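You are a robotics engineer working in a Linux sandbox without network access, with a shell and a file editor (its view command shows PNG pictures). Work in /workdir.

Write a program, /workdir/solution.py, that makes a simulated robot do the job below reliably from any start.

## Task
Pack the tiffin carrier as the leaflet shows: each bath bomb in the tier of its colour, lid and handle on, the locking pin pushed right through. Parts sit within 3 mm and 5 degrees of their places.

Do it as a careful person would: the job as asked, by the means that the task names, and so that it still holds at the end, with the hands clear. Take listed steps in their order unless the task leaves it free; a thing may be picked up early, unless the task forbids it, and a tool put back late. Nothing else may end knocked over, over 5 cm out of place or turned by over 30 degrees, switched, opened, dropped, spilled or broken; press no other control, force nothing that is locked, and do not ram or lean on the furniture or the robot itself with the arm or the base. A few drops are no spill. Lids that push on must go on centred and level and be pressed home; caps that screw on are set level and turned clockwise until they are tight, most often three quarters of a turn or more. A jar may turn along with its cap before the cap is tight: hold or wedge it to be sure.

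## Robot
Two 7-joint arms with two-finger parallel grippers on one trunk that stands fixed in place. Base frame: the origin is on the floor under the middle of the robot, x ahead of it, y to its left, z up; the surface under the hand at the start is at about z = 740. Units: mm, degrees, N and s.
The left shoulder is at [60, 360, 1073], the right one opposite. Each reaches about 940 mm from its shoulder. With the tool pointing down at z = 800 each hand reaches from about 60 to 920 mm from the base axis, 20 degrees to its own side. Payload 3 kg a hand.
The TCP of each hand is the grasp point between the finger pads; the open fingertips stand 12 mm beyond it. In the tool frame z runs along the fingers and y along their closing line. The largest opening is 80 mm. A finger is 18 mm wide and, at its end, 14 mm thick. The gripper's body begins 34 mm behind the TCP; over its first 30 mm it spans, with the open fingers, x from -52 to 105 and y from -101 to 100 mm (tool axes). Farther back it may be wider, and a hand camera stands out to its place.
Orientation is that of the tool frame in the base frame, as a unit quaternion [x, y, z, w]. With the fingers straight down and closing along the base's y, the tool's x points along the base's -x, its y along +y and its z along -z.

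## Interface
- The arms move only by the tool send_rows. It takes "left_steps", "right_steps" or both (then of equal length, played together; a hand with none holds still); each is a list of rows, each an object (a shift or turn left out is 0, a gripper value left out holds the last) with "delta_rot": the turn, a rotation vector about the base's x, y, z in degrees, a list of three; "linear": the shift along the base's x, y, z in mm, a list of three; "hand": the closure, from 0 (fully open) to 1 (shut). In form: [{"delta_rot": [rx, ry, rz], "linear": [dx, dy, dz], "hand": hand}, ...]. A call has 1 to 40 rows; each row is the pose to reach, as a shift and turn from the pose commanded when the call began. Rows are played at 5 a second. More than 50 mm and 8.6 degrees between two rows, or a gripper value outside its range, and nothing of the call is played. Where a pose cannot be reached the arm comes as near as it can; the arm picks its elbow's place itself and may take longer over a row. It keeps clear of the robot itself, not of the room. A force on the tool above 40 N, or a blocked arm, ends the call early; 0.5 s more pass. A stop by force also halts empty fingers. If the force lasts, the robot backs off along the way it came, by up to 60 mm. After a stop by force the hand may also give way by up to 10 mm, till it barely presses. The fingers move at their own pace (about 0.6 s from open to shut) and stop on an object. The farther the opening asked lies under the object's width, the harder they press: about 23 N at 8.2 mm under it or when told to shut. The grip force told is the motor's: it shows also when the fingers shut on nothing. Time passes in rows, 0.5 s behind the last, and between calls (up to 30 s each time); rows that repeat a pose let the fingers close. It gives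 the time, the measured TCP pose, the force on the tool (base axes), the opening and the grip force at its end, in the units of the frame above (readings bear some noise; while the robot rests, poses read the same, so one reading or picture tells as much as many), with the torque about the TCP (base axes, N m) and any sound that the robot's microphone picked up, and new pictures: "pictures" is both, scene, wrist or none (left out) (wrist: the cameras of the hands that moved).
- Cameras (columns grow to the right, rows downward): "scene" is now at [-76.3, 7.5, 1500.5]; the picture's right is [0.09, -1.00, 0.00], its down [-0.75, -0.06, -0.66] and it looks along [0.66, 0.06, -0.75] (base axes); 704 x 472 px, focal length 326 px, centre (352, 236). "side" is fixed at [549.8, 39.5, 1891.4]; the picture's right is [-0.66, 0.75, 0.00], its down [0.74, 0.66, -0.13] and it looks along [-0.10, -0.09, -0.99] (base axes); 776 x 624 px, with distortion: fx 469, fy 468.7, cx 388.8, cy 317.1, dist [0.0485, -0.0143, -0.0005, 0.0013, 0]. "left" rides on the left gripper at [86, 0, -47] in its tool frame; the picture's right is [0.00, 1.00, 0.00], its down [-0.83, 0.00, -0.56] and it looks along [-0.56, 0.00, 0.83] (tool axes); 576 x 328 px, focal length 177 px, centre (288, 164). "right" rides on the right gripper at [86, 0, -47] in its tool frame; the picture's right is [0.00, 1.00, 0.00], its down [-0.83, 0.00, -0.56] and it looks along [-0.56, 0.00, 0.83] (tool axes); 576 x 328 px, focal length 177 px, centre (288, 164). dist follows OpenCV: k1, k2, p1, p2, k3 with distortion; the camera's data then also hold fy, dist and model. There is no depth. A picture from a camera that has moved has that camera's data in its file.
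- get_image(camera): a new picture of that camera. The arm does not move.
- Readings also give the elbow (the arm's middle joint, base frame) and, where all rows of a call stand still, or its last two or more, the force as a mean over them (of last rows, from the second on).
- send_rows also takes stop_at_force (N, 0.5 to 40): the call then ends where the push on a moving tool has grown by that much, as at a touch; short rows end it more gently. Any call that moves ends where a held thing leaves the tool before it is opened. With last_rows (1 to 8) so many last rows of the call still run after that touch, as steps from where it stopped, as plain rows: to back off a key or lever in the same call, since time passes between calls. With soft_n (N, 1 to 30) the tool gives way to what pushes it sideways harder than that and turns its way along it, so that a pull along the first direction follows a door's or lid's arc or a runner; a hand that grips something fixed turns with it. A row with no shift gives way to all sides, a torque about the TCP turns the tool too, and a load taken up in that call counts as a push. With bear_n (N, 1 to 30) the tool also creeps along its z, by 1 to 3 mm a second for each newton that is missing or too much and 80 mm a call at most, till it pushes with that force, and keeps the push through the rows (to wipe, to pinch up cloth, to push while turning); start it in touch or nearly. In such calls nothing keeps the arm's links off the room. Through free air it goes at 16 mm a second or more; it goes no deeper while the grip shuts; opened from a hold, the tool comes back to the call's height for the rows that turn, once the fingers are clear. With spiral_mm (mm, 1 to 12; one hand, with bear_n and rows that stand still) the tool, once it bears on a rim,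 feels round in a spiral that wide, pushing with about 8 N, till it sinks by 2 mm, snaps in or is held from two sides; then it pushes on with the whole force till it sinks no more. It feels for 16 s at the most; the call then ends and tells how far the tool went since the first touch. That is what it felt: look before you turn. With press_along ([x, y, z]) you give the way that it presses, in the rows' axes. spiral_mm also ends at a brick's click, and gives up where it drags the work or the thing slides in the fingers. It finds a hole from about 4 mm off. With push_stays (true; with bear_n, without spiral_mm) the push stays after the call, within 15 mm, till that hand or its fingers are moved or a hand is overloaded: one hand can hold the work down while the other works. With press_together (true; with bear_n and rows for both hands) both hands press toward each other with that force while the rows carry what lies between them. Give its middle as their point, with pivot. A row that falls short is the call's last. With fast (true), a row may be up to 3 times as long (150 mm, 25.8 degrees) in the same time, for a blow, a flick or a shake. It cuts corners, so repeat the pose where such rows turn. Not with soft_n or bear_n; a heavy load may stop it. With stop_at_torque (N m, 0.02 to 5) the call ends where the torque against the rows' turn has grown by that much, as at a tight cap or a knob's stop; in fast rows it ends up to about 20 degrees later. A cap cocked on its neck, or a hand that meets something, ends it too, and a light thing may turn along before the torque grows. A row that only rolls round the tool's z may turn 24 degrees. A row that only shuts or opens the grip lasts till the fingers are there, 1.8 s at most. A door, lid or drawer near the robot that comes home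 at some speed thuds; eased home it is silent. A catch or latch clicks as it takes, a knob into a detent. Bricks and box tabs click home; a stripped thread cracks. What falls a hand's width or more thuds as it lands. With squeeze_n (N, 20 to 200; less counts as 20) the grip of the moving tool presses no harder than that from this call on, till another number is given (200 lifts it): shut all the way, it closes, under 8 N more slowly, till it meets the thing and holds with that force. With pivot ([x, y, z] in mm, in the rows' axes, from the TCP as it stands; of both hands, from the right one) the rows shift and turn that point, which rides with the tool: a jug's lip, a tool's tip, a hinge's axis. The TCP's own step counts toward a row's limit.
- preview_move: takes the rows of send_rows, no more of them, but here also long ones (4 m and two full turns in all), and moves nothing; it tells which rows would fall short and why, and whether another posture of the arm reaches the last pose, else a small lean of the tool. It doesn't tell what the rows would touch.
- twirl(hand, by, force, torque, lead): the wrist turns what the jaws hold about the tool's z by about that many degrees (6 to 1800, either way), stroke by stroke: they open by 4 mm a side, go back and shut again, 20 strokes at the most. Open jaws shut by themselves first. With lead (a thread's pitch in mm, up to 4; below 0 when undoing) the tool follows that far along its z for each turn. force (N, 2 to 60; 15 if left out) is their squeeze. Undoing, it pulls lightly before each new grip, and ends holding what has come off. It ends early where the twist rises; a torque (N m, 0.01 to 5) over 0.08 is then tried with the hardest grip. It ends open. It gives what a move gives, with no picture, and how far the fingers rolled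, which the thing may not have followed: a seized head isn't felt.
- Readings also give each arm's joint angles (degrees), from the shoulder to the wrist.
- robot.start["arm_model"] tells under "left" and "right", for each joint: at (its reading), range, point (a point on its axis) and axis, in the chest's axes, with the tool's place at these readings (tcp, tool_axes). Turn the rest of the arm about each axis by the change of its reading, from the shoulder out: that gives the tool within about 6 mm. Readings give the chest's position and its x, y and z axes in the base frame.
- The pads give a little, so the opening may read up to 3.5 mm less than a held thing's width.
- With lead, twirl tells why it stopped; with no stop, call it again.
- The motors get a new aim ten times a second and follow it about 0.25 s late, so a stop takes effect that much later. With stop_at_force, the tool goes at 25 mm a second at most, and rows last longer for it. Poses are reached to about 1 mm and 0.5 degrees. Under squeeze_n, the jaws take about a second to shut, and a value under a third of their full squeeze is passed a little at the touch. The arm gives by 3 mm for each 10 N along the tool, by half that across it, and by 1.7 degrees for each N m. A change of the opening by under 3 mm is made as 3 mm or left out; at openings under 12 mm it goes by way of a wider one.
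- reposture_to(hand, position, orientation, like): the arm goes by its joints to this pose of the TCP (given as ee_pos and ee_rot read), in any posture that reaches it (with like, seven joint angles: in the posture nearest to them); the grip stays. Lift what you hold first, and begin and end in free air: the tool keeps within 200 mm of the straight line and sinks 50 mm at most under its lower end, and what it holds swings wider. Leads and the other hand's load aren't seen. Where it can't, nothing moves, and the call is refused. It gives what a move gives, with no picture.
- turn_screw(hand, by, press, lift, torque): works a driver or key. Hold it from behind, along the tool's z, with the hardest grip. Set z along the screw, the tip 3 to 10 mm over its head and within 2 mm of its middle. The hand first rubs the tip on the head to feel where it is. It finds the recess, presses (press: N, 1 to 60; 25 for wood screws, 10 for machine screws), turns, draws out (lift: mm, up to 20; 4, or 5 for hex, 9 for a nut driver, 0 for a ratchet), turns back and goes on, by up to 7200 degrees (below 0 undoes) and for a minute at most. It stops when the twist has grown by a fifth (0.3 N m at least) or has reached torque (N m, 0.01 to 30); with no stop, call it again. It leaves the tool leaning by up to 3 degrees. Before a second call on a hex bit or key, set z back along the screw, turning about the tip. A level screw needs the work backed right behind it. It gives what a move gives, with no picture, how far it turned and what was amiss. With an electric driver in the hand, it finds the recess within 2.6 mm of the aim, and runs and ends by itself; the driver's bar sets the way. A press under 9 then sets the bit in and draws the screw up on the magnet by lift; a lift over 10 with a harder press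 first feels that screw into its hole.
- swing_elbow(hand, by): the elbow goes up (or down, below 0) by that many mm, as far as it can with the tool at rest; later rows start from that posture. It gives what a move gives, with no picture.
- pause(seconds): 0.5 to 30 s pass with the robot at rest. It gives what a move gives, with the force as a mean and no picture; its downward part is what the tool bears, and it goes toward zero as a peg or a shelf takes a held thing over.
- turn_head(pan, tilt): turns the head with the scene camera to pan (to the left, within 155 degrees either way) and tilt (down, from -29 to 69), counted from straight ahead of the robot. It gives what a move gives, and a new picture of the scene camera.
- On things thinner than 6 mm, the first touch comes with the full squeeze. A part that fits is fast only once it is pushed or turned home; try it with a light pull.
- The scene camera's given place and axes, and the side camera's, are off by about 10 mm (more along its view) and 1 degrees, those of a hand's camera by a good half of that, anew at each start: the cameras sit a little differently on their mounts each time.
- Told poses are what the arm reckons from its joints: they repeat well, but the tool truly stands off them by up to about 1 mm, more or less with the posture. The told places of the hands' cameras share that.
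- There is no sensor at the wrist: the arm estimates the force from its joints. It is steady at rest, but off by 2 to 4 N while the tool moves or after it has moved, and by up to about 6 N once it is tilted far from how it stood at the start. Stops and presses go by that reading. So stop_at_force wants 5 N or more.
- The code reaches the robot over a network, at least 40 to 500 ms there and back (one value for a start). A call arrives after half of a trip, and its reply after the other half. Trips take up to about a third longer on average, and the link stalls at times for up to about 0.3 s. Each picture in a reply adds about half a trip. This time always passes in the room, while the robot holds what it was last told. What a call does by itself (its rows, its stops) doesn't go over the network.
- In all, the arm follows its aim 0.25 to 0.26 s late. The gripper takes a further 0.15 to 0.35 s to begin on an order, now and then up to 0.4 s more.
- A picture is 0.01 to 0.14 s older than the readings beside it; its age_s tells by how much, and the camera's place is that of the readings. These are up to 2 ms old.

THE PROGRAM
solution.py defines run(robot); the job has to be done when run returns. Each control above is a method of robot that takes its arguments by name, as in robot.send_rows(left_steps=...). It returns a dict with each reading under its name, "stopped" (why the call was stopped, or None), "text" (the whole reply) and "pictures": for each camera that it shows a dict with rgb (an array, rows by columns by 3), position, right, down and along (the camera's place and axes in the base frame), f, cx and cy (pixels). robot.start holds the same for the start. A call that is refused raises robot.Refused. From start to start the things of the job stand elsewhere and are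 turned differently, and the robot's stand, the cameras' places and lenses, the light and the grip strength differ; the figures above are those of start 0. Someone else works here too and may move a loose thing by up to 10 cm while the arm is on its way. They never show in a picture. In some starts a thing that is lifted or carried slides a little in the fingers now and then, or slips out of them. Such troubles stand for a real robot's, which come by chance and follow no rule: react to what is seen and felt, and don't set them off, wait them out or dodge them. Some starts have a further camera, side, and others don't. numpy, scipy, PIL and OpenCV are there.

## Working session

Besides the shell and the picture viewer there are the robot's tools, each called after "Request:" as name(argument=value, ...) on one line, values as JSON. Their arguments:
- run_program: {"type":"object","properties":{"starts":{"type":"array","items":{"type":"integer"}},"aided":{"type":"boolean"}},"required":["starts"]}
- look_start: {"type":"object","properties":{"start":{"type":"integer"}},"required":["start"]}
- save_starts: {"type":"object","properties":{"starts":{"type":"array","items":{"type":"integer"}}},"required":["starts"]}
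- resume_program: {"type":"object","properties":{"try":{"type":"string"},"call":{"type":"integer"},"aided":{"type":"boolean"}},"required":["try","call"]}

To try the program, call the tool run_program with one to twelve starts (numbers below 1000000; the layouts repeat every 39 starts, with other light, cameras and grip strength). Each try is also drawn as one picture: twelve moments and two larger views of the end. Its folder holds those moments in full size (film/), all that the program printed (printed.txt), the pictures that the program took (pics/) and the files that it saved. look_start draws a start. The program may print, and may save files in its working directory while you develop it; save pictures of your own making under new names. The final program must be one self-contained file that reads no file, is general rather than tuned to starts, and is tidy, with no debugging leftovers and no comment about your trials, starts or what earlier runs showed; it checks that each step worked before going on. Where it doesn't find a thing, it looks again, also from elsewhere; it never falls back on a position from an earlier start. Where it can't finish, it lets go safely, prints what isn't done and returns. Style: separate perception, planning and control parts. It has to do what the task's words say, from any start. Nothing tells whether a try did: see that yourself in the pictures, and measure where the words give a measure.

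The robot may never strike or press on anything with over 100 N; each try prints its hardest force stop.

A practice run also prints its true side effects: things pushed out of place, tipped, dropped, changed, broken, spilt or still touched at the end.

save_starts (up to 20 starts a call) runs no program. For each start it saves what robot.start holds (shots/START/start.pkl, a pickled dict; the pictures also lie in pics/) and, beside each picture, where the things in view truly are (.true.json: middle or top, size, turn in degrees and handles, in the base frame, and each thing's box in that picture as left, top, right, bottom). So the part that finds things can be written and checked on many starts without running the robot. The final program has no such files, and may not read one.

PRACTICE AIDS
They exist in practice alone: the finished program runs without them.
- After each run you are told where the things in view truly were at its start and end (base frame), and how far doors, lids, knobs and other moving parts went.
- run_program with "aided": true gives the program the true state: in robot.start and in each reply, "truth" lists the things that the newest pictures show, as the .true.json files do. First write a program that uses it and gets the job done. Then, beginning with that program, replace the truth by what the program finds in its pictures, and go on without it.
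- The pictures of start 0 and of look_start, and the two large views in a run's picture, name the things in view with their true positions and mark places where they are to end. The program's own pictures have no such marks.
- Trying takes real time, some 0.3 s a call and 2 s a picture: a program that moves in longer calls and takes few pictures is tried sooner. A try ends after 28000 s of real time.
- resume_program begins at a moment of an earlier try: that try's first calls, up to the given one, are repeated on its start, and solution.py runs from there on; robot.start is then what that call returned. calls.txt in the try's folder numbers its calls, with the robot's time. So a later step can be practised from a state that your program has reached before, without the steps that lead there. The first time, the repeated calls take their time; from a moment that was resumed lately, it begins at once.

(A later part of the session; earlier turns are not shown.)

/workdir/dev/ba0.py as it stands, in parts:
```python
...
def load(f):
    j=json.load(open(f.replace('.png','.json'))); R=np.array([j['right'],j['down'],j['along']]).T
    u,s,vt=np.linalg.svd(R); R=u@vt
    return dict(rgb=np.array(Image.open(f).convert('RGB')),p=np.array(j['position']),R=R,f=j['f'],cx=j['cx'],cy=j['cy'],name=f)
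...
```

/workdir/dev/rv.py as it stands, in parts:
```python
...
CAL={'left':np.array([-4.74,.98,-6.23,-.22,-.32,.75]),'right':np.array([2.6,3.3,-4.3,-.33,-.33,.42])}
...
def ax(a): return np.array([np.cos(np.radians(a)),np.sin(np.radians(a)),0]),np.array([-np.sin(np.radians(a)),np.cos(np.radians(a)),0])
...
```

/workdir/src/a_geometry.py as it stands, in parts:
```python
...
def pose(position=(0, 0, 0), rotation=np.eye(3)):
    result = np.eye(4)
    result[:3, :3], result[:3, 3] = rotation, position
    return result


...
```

View /workdir/dev/a.png

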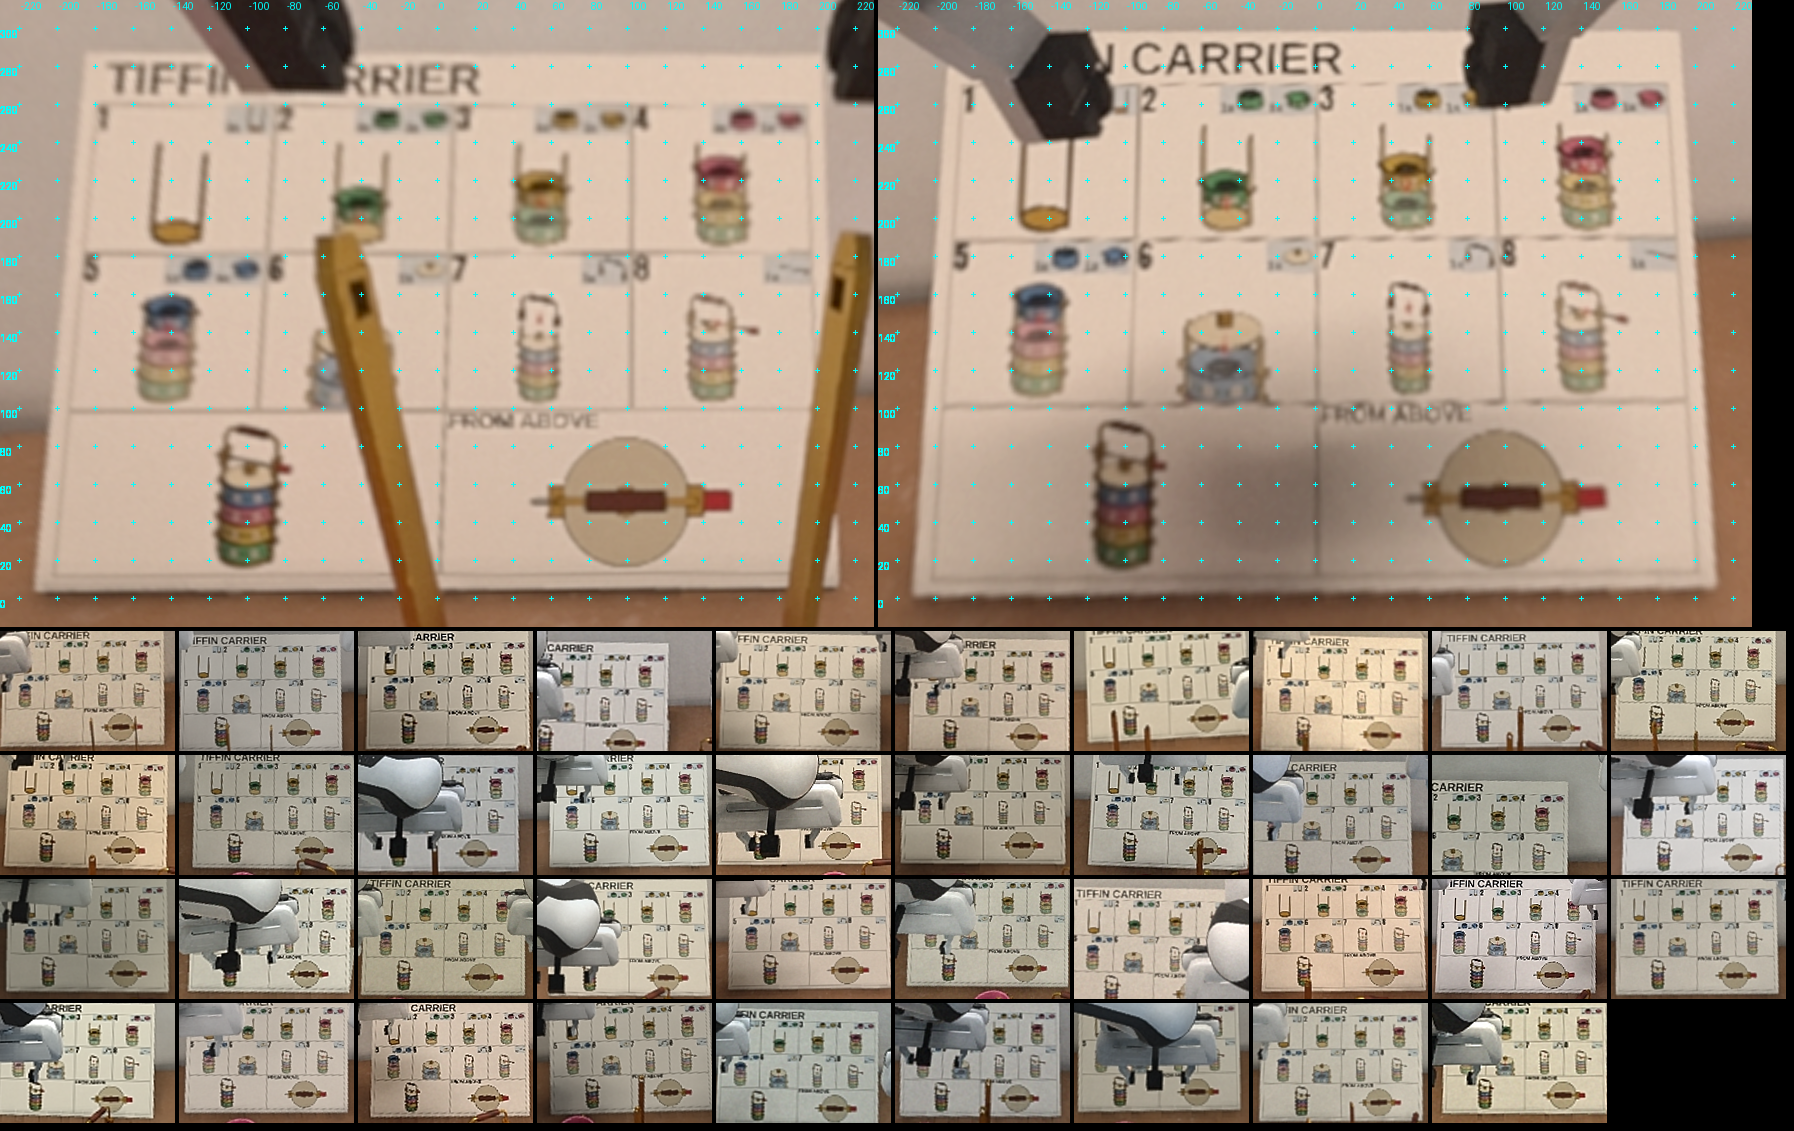

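```bash
cd /workdir; python3 - <<'E'
import sys; sys.path.insert(0,'dev')
from rv import *
X,Y=ax(-97); lam=np.radians(25); O=np.array([869,126,740.])-96.5*Y; U=Y*np.sin(lam)+Z*np.cos(lam)
def tri(a,b):
    A=np.zeros((3,3));B=np.zeros(3)
    for f,(u,w) in(('runs/004_start0/pics/043_left.png',a),('runs/003_start0/pics/002_left.png',b)):
        p,_=pose(load(f),CAL['left']); d=O+u*X+w*U-p; d/=np.linalg.norm(d); M=np.eye(3)-np.outer(d,d); A+=M; B+=M@p
    P=np.linalg.solve(A,B)-O; return np.round([P@X,P@Y,P[2]],1)
g=lambda x,y,o=0:((x-o)/1.9-230,315-y/1.9)
for a,b in[((85,52),(953,29)),((34,590),(913,597)),((838,587),(1718,587)),((359,203),(1226,186)),((541,184),(1407,165)),((718,170),(1583,153)),((168,307),(1041,297))]: print(tri(g(*a),g(*b,878)))
E
```

```text
[-210.1  151.1  266.4]
[-206.9   -2.1    7.3]
[211.2   2.1   6.2]
[-50.6 106.9 188.3]
[ 50.9 113.2 198.1]
[149.9 115.  204.9]
[-149.9   74.3  137.2]
```

```bash
cd /workdir; ls; ls src dev runs; cat src/a_geometry.py
```

```text
dev
pics
runs
shots
solution.py
src
start0
dev:
a.png
b.png
ba0.py
cal0.pkl
chroma.py
colstat.py
dimfit.py
e1.py
e2.py
e3.py
lib0.py
list.py
m0.png
m1.png
models_dev.py
mont.py
rv.py

runs:
003_start0
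004_start0
005_start0

src:
a_geometry.py
b_models.py
c_perception.py
"""Packs a tiffin carrier with two arms and their hand cameras.

Sections: geometry, models of the parts, perception, planning, control, and the job itself.
Units are mm, degrees and N. A pose is a 4 x 4 matrix.
"""
import itertools
from functools import cached_property

import cv2
import numpy as np
from numpy.linalg import inv, norm
from scipy.spatial import ConvexHull
from scipy.spatial.transform import Rotation

# ======================================================================================
# Geometry
# ======================================================================================

X, Y, Z = np.eye(3)


def unit(v):
    v = np.asarray(v, float)
    return v / np.maximum(norm(v, axis=-1, keepdims=True), 1e-12)


def pose(position=(0, 0, 0), rotation=np.eye(3)):
    result = np.eye(4)
    result[:3, :3], result[:3, 3] = rotation, position
    return result


def shift(x=0.0, y=0.0, z=0.0):
    return pose((x, y, z))


def spin(axis, degrees=1.0):
    return pose(rotation=Rotation.from_rotvec(np.asarray(axis, float) * degrees, degrees=True).as_matrix())


def carry(frame, points):
    return np.asarray(points, float) @ frame[:3, :3].T + frame[:3, 3]


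def difference(target, source):
    """The shift and the rotation vector that lead from one pose to another, as six numbers."""
    turn = Rotation.from_matrix(target[:3, :3] @ source[:3, :3].T).as_rotvec(degrees=True)
    return np.r_[target[:3, 3] - source[:3, 3], turn]


def moved(source, step):
    return pose(source[:3, 3] + step[:3], spin(step[3:])[:3, :3] @ source[:3, :3])


def bearing(direction):
    return np.degrees(np.arctan2(direction[1], direction[0]))


def angle_between(a, b):
    return np.degrees(np.arccos(np.clip(unit(a) @ unit(b), -1, 1)))


def wrap(degrees, period=360.0):
    return (degrees + period / 2) % period - period / 2


def box(xs, ys, zs):
    return np.array(list(itertools.product(xs, ys, zs)), float)


def rod(start, end, radius, end_radius=None):
    """The corners of a cylinder or a cone's frustum."""
    start, end = np.array(start, float), np.array(end, float)
    along = unit(end - start)
    across = unit(np.cross(along, Y if abs(along[1]) < 0.9 else X))
    sides = 48 if radius > 15 else 20
    angles = np.arange(sides)[:, None] * 2 * np.pi / sides
    ring = (np.cos(angles) * across + np.sin(angles) * np.cross(along, across)) * (1 + 3.3 / sides ** 2)
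    return np.vstack([start + ring * radius, end + ring * (radius if end_radius is None else end_radius)])


class Solid:
    """A convex body of one material, from which a convex hollow may be taken away."""

    def __init__(self, material, corners, hollow=None):
        self.material = material
        self.hull = ConvexHull(corners)
        self.corners = self.hull.points
        self.planes = np.unique(self.hull.equations.round(5), axis=0)
        self.hollow = None if hollow is None else Solid(material, hollow)
        self.centre = (self.corners.min(0) + self.corners.max(0)) / 2
        self.radius = norm(self.corners - self.centre, axis=1).max()

    @cached_property
    def edges(self):
        """Each edge's two ends and the normals of its two faces."""
        hull, found = self.hull, []
        for face, neighbours in enumerate(hull.neighbors):
            for k, other in enumerate(neighbours):
                first, second = hull.equations[face, :3], hull.equations[other, :3]
                if other > face and first @ second < 0.9999:
                    found.append([*self.corners[np.delete(hull.simplices[face], k)], first, second])
        return np.array(found).transpose(1, 0, 2)

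    @cached_property
    def skin(self):
        """Points spread over the convex surface, and the normals there."""
        spacing = 3.0 if self.radius < 120 else 8.0
        points, normals = [], []
        for triangle, plane in zip(self.corners[self.hull.simplices], self.hull.equations):
            n = int(norm(triangle - np.roll(triangle, 1, 0), axis=1).max() / spacing) + 1
            i, j = np.triu_indices(n + 1)
            points.append(np.column_stack([i, j - i, n - j]) @ triangle / n)
            normals.append(np.tile(plane[:3], (len(i), 1)))
        points, normals = np.vstack(points), np.vstack(normals)
        _, first = np.unique(np.round(points / spacing), axis=0, return_index=True)
        return points[first], normals[first]

    @cached_property
    def surface(self):
        """Points spread over the real surface, the hollow's included."""
        points = np.vstack([self.skin[0], self.corners] + ([self.hollow.skin[0]] if self.hollow else []))
        return points[self.distance(points) < 0.05]

    def distance(self, points):
        """Signed distance to the surface; off the corners it is somewhat too small."""
        outer = (points @ self.planes[:, :3].T + self.planes[:, 3]).max(-1)
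        return outer if self.hollow is None else np.maximum(outer, -self.hollow.distance(points))

    def span(self, eye, rays):
        slope = rays @ self.planes[:, :3].T
        reach = -(self.planes[:, :3] @ eye + self.planes[:, 3]) / np.where(slope == 0, 1e-12, slope)
        return np.where(slope < 0, reach, -np.inf).max(1), np.where(slope < 0, np.inf, reach).min(1)

    def first_hit(self, eye, rays):
        """How far each unit ray from the eye runs before it meets the solid."""
        result = np.full(len(rays), np.inf)
        to_centre = self.centre - eye
        near = np.flatnonzero(to_centre @ to_centre - (rays @ to_centre) ** 2 < self.radius ** 2)
        if len(near):
            enter, leave = self.span(eye, rays[near])
            if self.hollow:
                hollow_enter, hollow_leave = self.hollow.span(eye, rays[near])
                enter = np.where((hollow_enter <= enter) & (enter < hollow_leave), hollow_leave, enter)
            result[near] = np.where((enter < leave) & (enter > 0), enter, np.inf)
        return result

    def outline(self, eye, focal):
        """Points on the contour as the eye sees it, about three pixels apart, with tangents and outward normals."""
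        start, end, first, second = self.edges
        sight = eye - start
        seen = ((sight * first).sum(1) > 0) != ((sight * second).sum(1) > 0)
        start, along, outward, sight = start[seen], (end - start)[seen], unit(first + second)[seen], sight[seen]
        pixels = norm(np.cross(along, unit(sight)), axis=1) * focal / norm(sight + along / -2, axis=1)
        counts = np.diff(np.round(np.cumsum(np.r_[0, np.minimum(pixels / 3, 60)]))).astype(int)
        edge = np.repeat(np.arange(len(counts)), counts)
        fraction = (np.arange(len(edge)) - (np.cumsum(counts) - counts)[edge] + 0.5) / counts[edge]
        return start[edge] + along[edge] * fraction[:, None], unit(along[edge]), outward[edge]
```

```bash
cd /workdir; cat src/b_models.py src/c_perception.py; cat dev/models_dev.py
```

```text
HAND_ROWS = 16
def fingers(opening):
    corners = np.vstack([box((-10.5, 10.5), (0, 26.5), (-36, -24)), box((-9.5, 9.5), (-0.5, 15), (-5, 12.5))]) + Y * opening / 2
    return [Solid("hand", corners * (1, side, 1)) for side in (1, -1)]
def hand_solids(opening): return fingers(opening)
# ======================================================================================
# Perception
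# ======================================================================================

# Each material's hues, as (log red/green, log green/blue) less the table's own.
PALETTE = {
    "table": [(0.0, 0.0)],
    "green": [(-0.91, 0.13), (-0.68, 0.0)],
    "blue": [(-0.72, -0.66), (-0.55, -0.53)],
    "pink": [(0.5, -0.55), (0.25, -0.46)],
    "brass": [(-0.1, 0.46), (0.15, 0.5), (-0.05, 0.8)],
    "red": [(0.75, -0.45), (1.0, -0.4)],
    "grip": [(0.2, -0.12), (0.35, -0.1)],
    "white": [(-0.26, -0.23)],
    "wood": [(-0.03, 0.17)],
}
LOOKS_LIKE = {"yellow": "brass", "steel": "white", "paper": "white"}


def sample(image, pixels, border=0.0):
    """The image's values at pixel positions of any shape, interpolated."""
    flat = pixels.reshape(-1, 2).astype(np.float32)
    width = 1024
    grid = np.zeros((-(-len(flat) // width) * width, 2), np.float32)
    grid[:len(flat)] = flat
    values = cv2.remap(image, grid.reshape(-1, width, 2), None, cv2.INTER_LINEAR, borderValue=(border,) * 3)
    return values.reshape((-1,) + image.shape[2:])[:len(flat)].reshape(pixels.shape[:-1] + image.shape[2:])


class Eye:
    """What is known of one hand's camera: how it really sits on its mount, and how it shows the table's colour."""

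    def __init__(self):
        self.correction = np.eye(4)
        self.table_hues = []


class View:
    """One picture of a hand's camera, with the state of both hands at that moment."""

    def __init__(self, picture, eye, hand, tools, openings):
        axes = np.column_stack([picture["right"], picture["down"], picture["along"]])
        self.told = pose(picture["position"], Rotation.from_matrix(axes).as_matrix())
        self.focal, self.middle = picture["f"], np.array([picture["cx"], picture["cy"]]) - 0.5
        self.rgb = np.asarray(picture["rgb"], np.float32)
        self.eye, self.hand, self.tools, self.openings = eye, hand, tools, openings
        self.maps = {}
        logs = np.log(cv2.GaussianBlur(self.rgb, (0, 0), 0.7) + 4)
        self.hue = logs[..., :2] - logs[..., 1:]
        if len(eye.table_hues) < 6:
            brown = self.hue[(np.abs(self.hue - (0.36, 0.32)) < 0.22).all(-1)]
            if len(brown) > 0.15 * self.hue[..., 0].size:
                eye.table_hues.append(np.median(brown, 0))

    @property
    def camera(self):
        return self.told @ self.eye.correction

    def place(self, thing):
        """The thing's pose in the base frame at the moment of this picture."""
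        return thing.pose if thing.holder is None else self.tools[thing.holder] @ thing.pose

    def project(self, points):
        local = carry(inv(self.camera), points)
        pixels = local[..., :2] / np.maximum(local[..., 2:], 1.0) * self.focal + self.middle
        return np.where(local[..., 2:] > 10, pixels, -1e3)

    def rays(self, pixels):
        flat = np.column_stack([(pixels - self.middle) / self.focal, np.ones(len(pixels))])
        return unit(flat @ self.camera[:3, :3].T)

    @cached_property
    def open_sight(self):
        """1 where the picture isn't covered by the camera's own hand."""
        mask = np.ones(self.rgb.shape[:2], np.float32)
        for solid in fingers(self.openings[self.hand]):
            outline = cv2.convexHull(self.project(carry(self.tools[self.hand], solid.corners)).astype(np.int32))
            cv2.fillConvexPoly(mask, outline, 0.0)
        mask[-HAND_ROWS:] = 0
        return cv2.erode(mask, np.ones((5, 5)), borderValue=0)

    @cached_property
    def palette_gaps(self):
        hue = self.hue - np.median(self.eye.table_hues or [(0.3, 0.32)], 0).astype(np.float32)
        red, blue = cv2.split(hue)
        return {name: np.minimum.reduce([cv2.magnitude(red - a, blue - b) for a, b in hues])
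                for name, hues in PALETTE.items()}

    def material(self, name):
        """How much each pixel looks like the material, from 0 to 1."""
        name = LOOKS_LIKE.get(name, name)
        if name not in self.maps:
            ignored = {name, *CONFUSED_WITH.get(name, ())}
            rival = np.minimum.reduce([gap for other, gap in self.palette_gaps.items() if other not in ignored])
            self.maps[name] = np.clip(0.5 + (rival - self.palette_gaps[name]) / 0.2, 0, 1).astype(np.float32)
        return self.maps[name]

    def trace(self, pixels, things):
        """The range and the material of what the models put at each pixel."""
        rays, eye = self.rays(pixels), self.camera[:3, 3]
        ranges, materials = np.full(len(rays), np.inf), np.full(len(rays), "", "U8")
        bodies = [(thing.solids, self.place(thing)) for thing in things]
        bodies += [(hand_solids(self.openings[hand]), tool) for hand, tool in self.tools.items() if hand != self.hand]
        for solids, frame in bodies:
            local_eye, local_rays = carry(inv(frame), eye), rays @ frame[:3, :3]
            for solid in solids:
                hits = solid.first_hit(local_eye, local_rays)
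                materials[hits < ranges] = LOOKS_LIKE.get(solid.material, solid.material)
                ranges = np.minimum(ranges, hits)
        return ranges, materials


CONFUSED_WITH = {"pink": ("red",), "brass": ("wood",)}


class Contour:
    """The stretches of a thing's outline that one view should show against some other material."""

    def __init__(self, view, thing, others):
        self.view, self.thing = view, thing
        frame, camera = view.place(thing), view.camera
        pieces = [solid.outline(carry(inv(frame), camera[:3, 3]), view.focal) for solid in thing.solids]
        local, tangents, outward = (np.vstack(part) for part in zip(*pieces))
        materials = np.repeat([LOOKS_LIKE.get(s.material, s.material) for s in thing.solids], [len(p[0]) for p in pieces])
        points = carry(frame, local)
        pixels = view.project(points)
        along = unit(view.project(carry(frame, local + 0.1 * tangents)) - pixels)
        normals = along[:, ::-1] * (1, -1)
        normals *= np.sign(((view.project(carry(frame, local + 0.1 * outward)) - pixels) * normals).sum(1))[:, None]
        keep = np.flatnonzero(sample(view.open_sight, pixels) > 0.99) if len(pixels) else []
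        if len(keep):
            own_range = norm(points[keep] - camera[:3, 3], axis=1)
            probes = np.vstack([pixels[keep] + reach * normals[keep] for reach in (-0.4, 1.0, 2.5)])
            ranges, seen = (v.reshape(3, -1) for v in view.trace(probes, [thing, *others]))
            in_front = ranges < own_range - 4
            visible = (seen[0] == materials[keep]) & ~(in_front[0] & in_front[1])
            keep = keep[visible & (seen[1:] != materials[keep]).all(0) & ~in_front[1:].any(0)]
        self.local, self.normals, self.materials = local[keep], normals[keep], materials[keep]

    def __len__(self):
        return len(self.local)

    def contrast(self, pixels, reach):
        """How much more the inner side of each outline point looks like its material than the outer side."""
        result = np.zeros(pixels.shape[:-1], np.float32)
        for name in np.unique(self.materials):
            mine, image = self.materials == name, self.view.material(name)
            at, step = pixels[..., mine, :], self.normals[mine] * reach
            result[..., mine] = sample(image, at - step) - sample(image, at + step)
        return result

    def measure(self, reach):
        """Looks across the outline for the picture's edge. Gives its offset in pixels, and a weight."""
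        pixels = self.view.project(carry(self.view.place(self.thing), self.local))
        steps = np.arange(-reach - 1.5, reach + 1.6, 0.5)
        line = pixels[:, None] + steps[:, None] * self.normals[:, None]
        sideways = self.normals[:, None, ::-1] * (1, -1)
        colours = sum(sample(self.view.rgb, line + k * sideways) for k in (-1, 0, 1)) / 3
        slopes = (colours[:, 4:] + colours[:, 3:-1] - colours[:, 1:-3] - colours[:, :-4]) / 2
        slopes /= colours.mean(1, keepdims=True) + 12
        shade = slopes.mean(-1)
        strength = np.sqrt(((slopes - shade[..., None]) ** 2).sum(-1) + (0.5 * shade) ** 2)
        likeness = self.contrast(line[:, 2:-2].transpose(1, 0, 2), 1.5).T
        left, peak, right = strength[:, :-2], strength[:, 1:-1], strength[:, 2:]
        weights = (peak >= left) * (peak > right) * np.clip(peak / 0.08, 0, 1) * np.clip(likeness[:, 1:-1] * 2, 0, 1)
        best = (weights * np.sqrt(peak) / (1 + (steps[3:-3] / reach) ** 2)).argmax(1)
        left, peak, right, weights = (v[np.arange(len(best)), best] for v in (left, peak, right, weights))
        fine = np.clip(0.25 * (right - left) / np.maximum(2 * peak - left - right, 1e-6), -0.25, 0.25)
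        return steps[3:-3][best] + fine, weights

    def gradients(self):
        """The outline points in the base frame, and the pixels that each moves outward per mm along the base's axes."""
        camera = self.view.camera
        points = carry(self.view.place(self.thing), self.local)
        local = carry(inv(camera), points)
        depth_part = -(self.normals * local[:, :2]).sum(1) / local[:, 2]
        return points, (np.column_stack([self.normals, depth_part]) * self.view.focal / local[:, 2:]) @ camera[:3, :3].T


def levers(points, gradients, frame, origin):
    """Pixels per mm and per degree of a motion about the origin, in the axes of the frame."""
    turning = np.radians(np.cross(points - origin, gradients))
    return np.hstack([gradients @ frame[:3, :3], turning @ frame[:3, :3]])


def tier_s(c,d):
    s=[Solid(c,rod((0,0,d['foot']),(0,0,d['H']),d['R']),rod((0,0,d['floor']),(0,0,60),d['Ri'])),Solid(c,rod((0,0,0),(0,0,d['foot']),d['Rf']))]
    for sx in(1,-1):
        for sy in(1,-1):
            g,t=d['gap'],d['lo']
            s.append(Solid('brass',np.vstack([box((42.6,d['L']),(g,t),(d['z0']+d['ch'],d['z1'])),box((42.6,d['L']),(t-0.4,t),(d['z0'],))])*[sx,sy,1]))
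    return s
TIER=dict(H=38,R=44,foot=4,floor=4,Ri=40.5,Rf=39.5,gap=7.6,lo=10.8,L=54,z0=22,z1=34,ch=4)
def frame_s(d):
    s=[Solid('brass',rod((0,0,0),(0,0,d['H']),d['R']),rod((0,0,3),(0,0,20),40.5))]
    for sx in(1,-1):
        s.append(Solid('brass',np.vstack([box((d['xi'],d['xo']),(-d['w'],d['w']),(0,d['sh'])),box((d['xi']+d['ti'],d['xo']-d['to']),(-d['wt'],d['wt']),(d['top'],))])*[sx,1,1]))
    return s
FRAME=dict(H=7,R=44,xi=46,xo=49.4,w=6.4,sh=182.5,top=188,wt=3.7,ti=0.2,to=0.2)
def handle_s(d):
    c=(d['xi']+d['xo'])/2; zg=d['zg']; rb=d['rb']
    s=[Solid('grip',rod((-d['Lg'],0,zg),(d['Lg'],0,zg),d['Rg']))]
    for sx in(1,-1):
        s.append(Solid('brass',box((d['xi'],d['xo']),(-d['w'],d['w']),(0,d['H']))*[sx,1,1]))
        path=[(c,0,d['H'])]+[(c-d['bx']+d['bx']*np.cos(a),0,zg-d['bz']+d['bz']*np.sin(a)) for a in np.radians([0,22.5,45,67.5,90])]+[(d['Lg']-1,0,zg)]
        for a,b in zip(path,path[1:]): s.append(Solid('brass',rod(a,b,rb)*[sx,1,1]))
    return s
HANDLE=dict(xi=42.5,xo=53,w=10.6,H=28,zg=68,Rg=8,Lg=27,rb=3,bx=16,bz=16)
def pin_s(d):
    return [Solid('red',rod((-d['Lh'],0,0),(0,0,0),d['Rh'])),Solid('steel',rod((0,0,0),(d['L']-d['Lt'],0,0),d['r'])),Solid('steel',rod((d['L']-d['Lt'],0,0),(d['L'],0,0),d['r'],d['rt']))]
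PIN=dict(Lh=20,Rh=7,L=119,Lt=6,r=2.5,rt=1.3)
def lid_s(d):
    return [Solid('white',np.vstack([rod((0,0,d['z0']),(0,0,d['z1']),d['R']),rod((0,0,d['z1']),(0,0,d['z2']),30,d['r2'])])),Solid('white',rod((0,0,0),(0,0,d['z0']),39.5)),Solid('brass',rod((0,0,d['z2']),(0,0,d['H']),d['Rk']))]
LID=dict(z0=4,z1=7,R=44,z2=15,r2=12,H=30,Rk=10)
def bomb_s(c,d): return [Solid(c,rod((0,0,0),(0,0,d['H']),d['R'],d['Rt']))]
BOMB=dict(H=22,R=24,Rt=23)
```

```bash
cd /workdir; cat dev/dimfit.py dev/lib0.py dev/mont.py
```

```text
import sys,glob,json,pickle; sys.path.insert(0,'dev')
for f in ['src/a_geometry.py','src/b_models.py','src/c_perception.py','dev/models_dev.py']: exec(open(f).read())
from PIL import Image
np.set_printoptions(suppress=True,linewidth=200,precision=2)
MOUNT=pose((85.8,0,-47.7),np.array([[0,1,0],[-0.8263,0,-0.5632],[-0.5632,0,0.8263]]).T)
EY={'left':Eye(),'right':Eye()}
EY['left'].correction=moved(np.eye(4),np.array([-4.9,1.26,-7.0,-.34,-.26,.54])); EY['right'].correction=moved(np.eye(4),np.array([3.06,3.82,-6.5,-.27,-.39,.37]))
def LV(f):
    j=json.load(open(f.replace('.png','.json'))); j['rgb']=np.array(Image.open(f).convert('RGB')); h='left' if 'left' in f else 'right'
    v=View(j,EY[h],h,{},{h:80}); v.tools[h]=v.told@inv(MOUNT); v.name=f; return v
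class Th:
    def __init__(s,name,fn,d,p,yaw): s.name,s.fn,s.d=name,fn,d; s.pose=pose(p)@spin(Z,yaw); s.holder=None; s.solids=fn(d)
def overlay(v,things,sc=3,pad=12,gain=1.5):
    cs=[Contour(v,t,[o for o in ALL if o is not t]) for t in things]; cs=[c for c in cs if len(c)]
    im=cv2.resize(np.clip(v.rgb*gain,0,255).astype(np.uint8),None,fx=sc,fy=sc,interpolation=cv2.INTER_CUBIC); A=[]
    for c in cs:
        px=v.project(carry(v.place(c.thing),c.local)); o,w=c.measure(2); A.append(px)
        for p,oo,ww in zip(px,o,w): cv2.circle(im,tuple(((p+.5)*sc-.5).round().astype(int)),1,(0,255,255) if ww>.3 and abs(oo)<.8 else (255,0,0),-1)
    A=np.vstack(A); a=np.maximum((A.min(0)-pad)*sc,0).astype(int); b=((A.max(0)+pad)*sc).astype(int)
    return Image.fromarray(im[a[1]:b[1],a[0]:b[0]]).rotate(180)
R3='runs/003_start0/pics/%03d_%s.png'; R4='runs/004_start0/pics/%03d_%s.png'
VL=[LV(R4%(i,'left')) for i in(3,4,6,7,9,10,12,16,25)]+[LV(R3%(i,'left')) for i in(7,9,11,13,14)]
VF=[LV(R4%(i,'left')) for i in(36,37,38,40,41)]
VR=[LV(R4%(i,'right')) for i in(49,51,52,53,55,56,58)]+[LV(R3%(i,'right')) for i in(17,18,21,24,25)]
T={t['name']:t for t in json.load(open('shots/0/pics/000_scene.true.json'))['things']}
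def at(n,z=740): return (*T[n]['centre'][:2],z),T[n]['yaw']
ALL=[]
for c in('green','yellow','pink','blue'):
    ALL.append(Th(c+' tier',lambda d,c=c:tier_s(c,d),TIER,*at(c+' tier'))); ALL.append(Th(c+' bomb',lambda d,c=c:bomb_s(c,d),BOMB,*at(c+' bath bomb')))
ALL+=[Th('frame',frame_s,FRAME,*at('tiffin frame')),Th('lid',lid_s,LID,*at('tiffin lid')),Th('handle',handle_s,HANDLE,*at('tiffin handle',748)),Th('pin',pin_s,PIN,(561.4,-215.6,762.5),101)]
N={t.name:t for t in ALL}
def joint(pairs,dims,its=6,free_cam=True,vsig=0.3):
    """pairs: (view,thing). unknown: things(6), cams(6), per-view pose error(6), dims"""
    things=list({id(t):t for v,t in pairs}.values()); views=list({id(v):v for v,t in pairs}.values())
    for v in views:
        if not hasattr(v,'told0'): v.told0=v.told.copy()
    for it in range(its):
        reach=[4,3,2,2,1.5][min(it,4)]; idx={}; n=0
        for k in things+list(EY.values())+views: idx[id(k)]=n; n+=6
        for d,k in dims: idx[(id(d),k)]=n; n+=1
        JJ=[];rr=[];ww=[]; alt={}
        for t in things:
            for d,k in dims:
                if d is t.d: d[k]+=.05; alt[id(t),k]=t.fn(d); d[k]-=.05
        for v,t in pairs:
            c=Contour(v,t,[o for o in ALL if o is not t])
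            if len(c)<5: continue
            o,w=c.measure(reach); P,g=c.gradients(); J=np.zeros((len(c),n)); cam=v.camera
            J[:,idx[id(t)]:][:,:6]=levers(P,g,np.eye(4),t.pose[:3,3])
            J[:,idx[id(v.eye)]:][:,:6]=-levers(P,g,v.told,cam[:3,3]); J[:,idx[id(v)]:][:,:6]=-levers(P,g,np.eye(4),v.told[:3,3])
            # dims: displacement of each point = that of nearest edge
            best=np.full(len(c),1e9); who=np.zeros((len(c),3),int); fr=np.zeros(len(c))
            for si,s in enumerate(t.solids):
                a,b=s.edges[:2]; u=np.clip(((c.local[:,None]-a)*(b-a)).sum(-1)/((b-a)**2).sum(-1),0,1); dd=norm(c.local[:,None]-a-u[...,None]*(b-a),axis=-1); e=dd.argmin(1); m=dd.min(1)<best; best[m]=dd.min(1)[m]
                ia=norm(a[:,None]-s.corners,axis=-1).argmin(1); ib=norm(b[:,None]-s.corners,axis=-1).argmin(1)
                who[m]=np.column_stack([np.full(len(c),si),ia[e],ib[e]])[m]; fr[m]=u[np.arange(len(c)),e][m]
            for d,k in dims:
                if d is t.d:
                    D=[(s2.corners-s.corners)/.05 for s,s2 in zip(t.solids,alt[id(t),k])]
                    dp=np.array([D[s][a]*(1-f)+D[s][b]*f for (s,a,b),f in zip(who,fr)]); J[:,idx[(id(d),k)]]=((dp@t.pose[:3,:3].T)*g).sum(1)
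            JJ.append(J);rr.append(o);ww.append(w)
        J=np.vstack(JJ);r=np.concatenate(rr);w=np.concatenate(ww); pr=np.zeros(n); e0=np.zeros(n)
        for t in things:
            i=idx[id(t)]; fl=t.name in('pin','handle'); pr[i:i+6]=1/np.array([3,3,1 if t.name=='pin' else .05,.5 if fl else .02,.5 if fl else .02,3])**2
        for e in EY.values(): i=idx[id(e)]; pr[i:i+6]=1/np.array([3,3,3,.3,.3,.3])**2*(1 if free_cam else 1e6)
        for v in views: i=idx[id(v)]; pr[i:i+6]=1/np.array([vsig]*3+[vsig*.15]*3)**2; e0[i:i+6]=difference(v.told,v.told0)
        for d,k in dims: pr[idx[(id(d),k)]]=1/.7**2
        x=np.zeros(n)
        for k in range(5):
            W=w/(1+((r-J@x)/(reach/4))**2)/.6**2; H=J.T@(J*W[:,None])+np.diag(pr); x=np.linalg.solve(H,J.T@(W*r)-pr*e0)
        for t in things: t.pose=moved(t.pose,x[idx[id(t)]:][:6])
        for e in EY.values(): e.correction=moved(e.correction,x[idx[id(e)]:][:6])
        for v in views: v.told=moved(v.told,x[idx[id(v)]:][:6])
        for d,k in dims: d[k]=round(d[k]+x[idx[(id(d),k)]],2)
        for t in ALL: t.solids=t.fn(t.d)
        print(it,len(r),(w>.3).mean().round(2),np.median(abs((r-J@x)[w>.3])).round(3))
    for h,e in EY.items(): print(h,difference(e.correction,np.eye(4)))
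    for t in things: print(t.name,t.pose[:3,3],round(bearing(t.pose[:,0]),1),end=' | ')
    print(); print('view errs',np.std([difference(v.told,v.told0) for v in views],0))
    for d in (TIER,FRAME,HANDLE,PIN,LID,BOMB): print({k:float(v) for k,v in d.items()})
if __name__=='__main__':
    from rv import sheet
    pairs=[(v,t) for v in VL+VR for t in ALL if norm(t.pose[:3,3]-v.camera[:3,3])<330 and not(v in VL[8:9] and t.name=='yellow tier')]+[(v,N['frame']) for v in VF]
    joint(pairs,[],3)
    dims=[(TIER,k) for k in 'H R foot gap lo L z0 z1'.split()]+[(FRAME,k) for k in 'H R xi xo w sh top wt'.split()]+[(HANDLE,k) for k in 'xi xo w H zg Rg Lg rb bx bz'.split()]+[(PIN,k) for k in 'Lh Rh L r'.split()]+[(LID,k) for k in 'z0 z1 R z2 H Rk'.split()]+[(BOMB,k) for k in BOMB]
    joint(pairs,dims,7)
    sheet([overlay(VL[9],[N['yellow tier'],N['pink tier']]),overlay(VL[12],[N['frame']]),overlay(VR[8],[N['handle'],N['pin']]),overlay(VR[10],[N['lid']]),overlay(VR[11],[N['yellow bomb']]),overlay(VF[1],[N['frame']],2)],3)
import numpy as np, math, pickle, time
from scipy.spatial.transform import Rotation as Rot, Slerp
def down(yaw=0.0):
    return Rot.from_euler('z',yaw,degrees=True)*Rot.from_quat([0,1,0,0])
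CAM_P=np.array([86,0,-47.]); CAM_R=np.array([[0,1,0],[-0.8263,0,-0.5632],[-0.5632,0,0.8263]]).T
def cam_pose(eye,target,downhint):
    eye=np.array(eye,float); a=np.array(target,float)-eye; a/=np.linalg.norm(a)
    d=np.array(downhint,float); d-=a*(d@a); d/=np.linalg.norm(d); r=np.cross(d,a)
    R=np.array([r,d,a]).T@CAM_R.T
    return eye-R@CAM_P, Rot.from_matrix(R)
class Bot:
    def __init__(s,robot):
        s.r=robot; s.last=robot.start
        s.cmd={h:(np.array(s.last[h+'_ee_pos']),Rot.from_quat(s.last[h+'_ee_rot'])) for h in('left','right')}
    def pos(s,h): return np.array(s.last[h+'_ee_pos'])
    def rot(s,h): return Rot.from_quat(s.last[h+'_ee_rot'])
    def rows(s,h,p,R,step=40,rstep=8,hold=0):
        p0,R0=s.pos(h),s.rot(h); p=np.array(p,float)
        R=R0 if R is None else R
        rv=(R*R0.inv()).as_rotvec(degrees=True); d=p-p0
        n=max(1,int(math.ceil(max(np.linalg.norm(d)/step,np.linalg.norm(rv)/rstep))))
        out=[{'linear':(d*k/n).tolist(),'delta_rot':(rv*k/n).tolist()} for k in range(1,n+1)]
        return out+[dict(out[-1]) for _ in range(hold)]
    def go(s,h,p,R=None,step=40,rstep=8,hold=1,**kw):
        rows=s.rows(h,p,R,step,rstep,hold)
        while len(rows)>40:
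            s.last=s.r.send_rows(**{h+'_steps':rows[:36]},**{k:v for k,v in kw.items() if k!='pictures'})
            if s.last['stopped']: print('STOP',s.last['stopped']); return s.last
            rows=s.rows(h,p,R,step,rstep,hold)
        s.last=s.r.send_rows(**{h+'_steps':rows},**kw)
        e=np.linalg.norm(s.pos(h)-p)
        if s.last['stopped'] or e>2: print('go',h,np.round(p,1),'->',s.pos(h),s.last['stopped'])
        return s.last
    def grip(s,h,w,n=3,**kw):
        s.last=s.r.send_rows(**{h+'_steps':[{'hand':float(np.clip(1-w/80,0,1))}]*n},**kw)
        print('grip',h,w,s.last[h+'_grip_width'],s.last[h+'_grasp_force'],s.last[h+'_contact_force'])
        return s.last
    def pic(s,h):
        s.last2=s.r.get_image(camera=h); return s.last2
import sys
from PIL import Image, ImageDraw
# usage: mont.py out cols scale rot files...
out,cols,sc,rot=sys.argv[1],int(sys.argv[2]),float(sys.argv[3]),int(sys.argv[4])
ims=[]
for f in sys.argv[5:]:
    box=None
    if '@' in f: f,b=f.split('@'); box=tuple(int(x) for x in b.split(','))
    im=Image.open(f).convert('RGB')
    if box: im=im.crop(box)
    if rot: im=im.rotate(rot,expand=True)
    im=im.resize((int(im.width*sc),int(im.height*sc)),Image.BICUBIC)
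    ImageDraw.Draw(im).text((2,2),'/'.join(f.split('/')[-3::2]),fill=(255,255,0)); ims.append(im)
w=max(i.width for i in ims); h=max(i.height for i in ims)
W=Image.new('RGB',(w*cols,h*((len(ims)+cols-1)//cols)))
for k,i in enumerate(ims): W.paste(i,(w*(k%cols),h*(k//cols)))
W.save(out)
```

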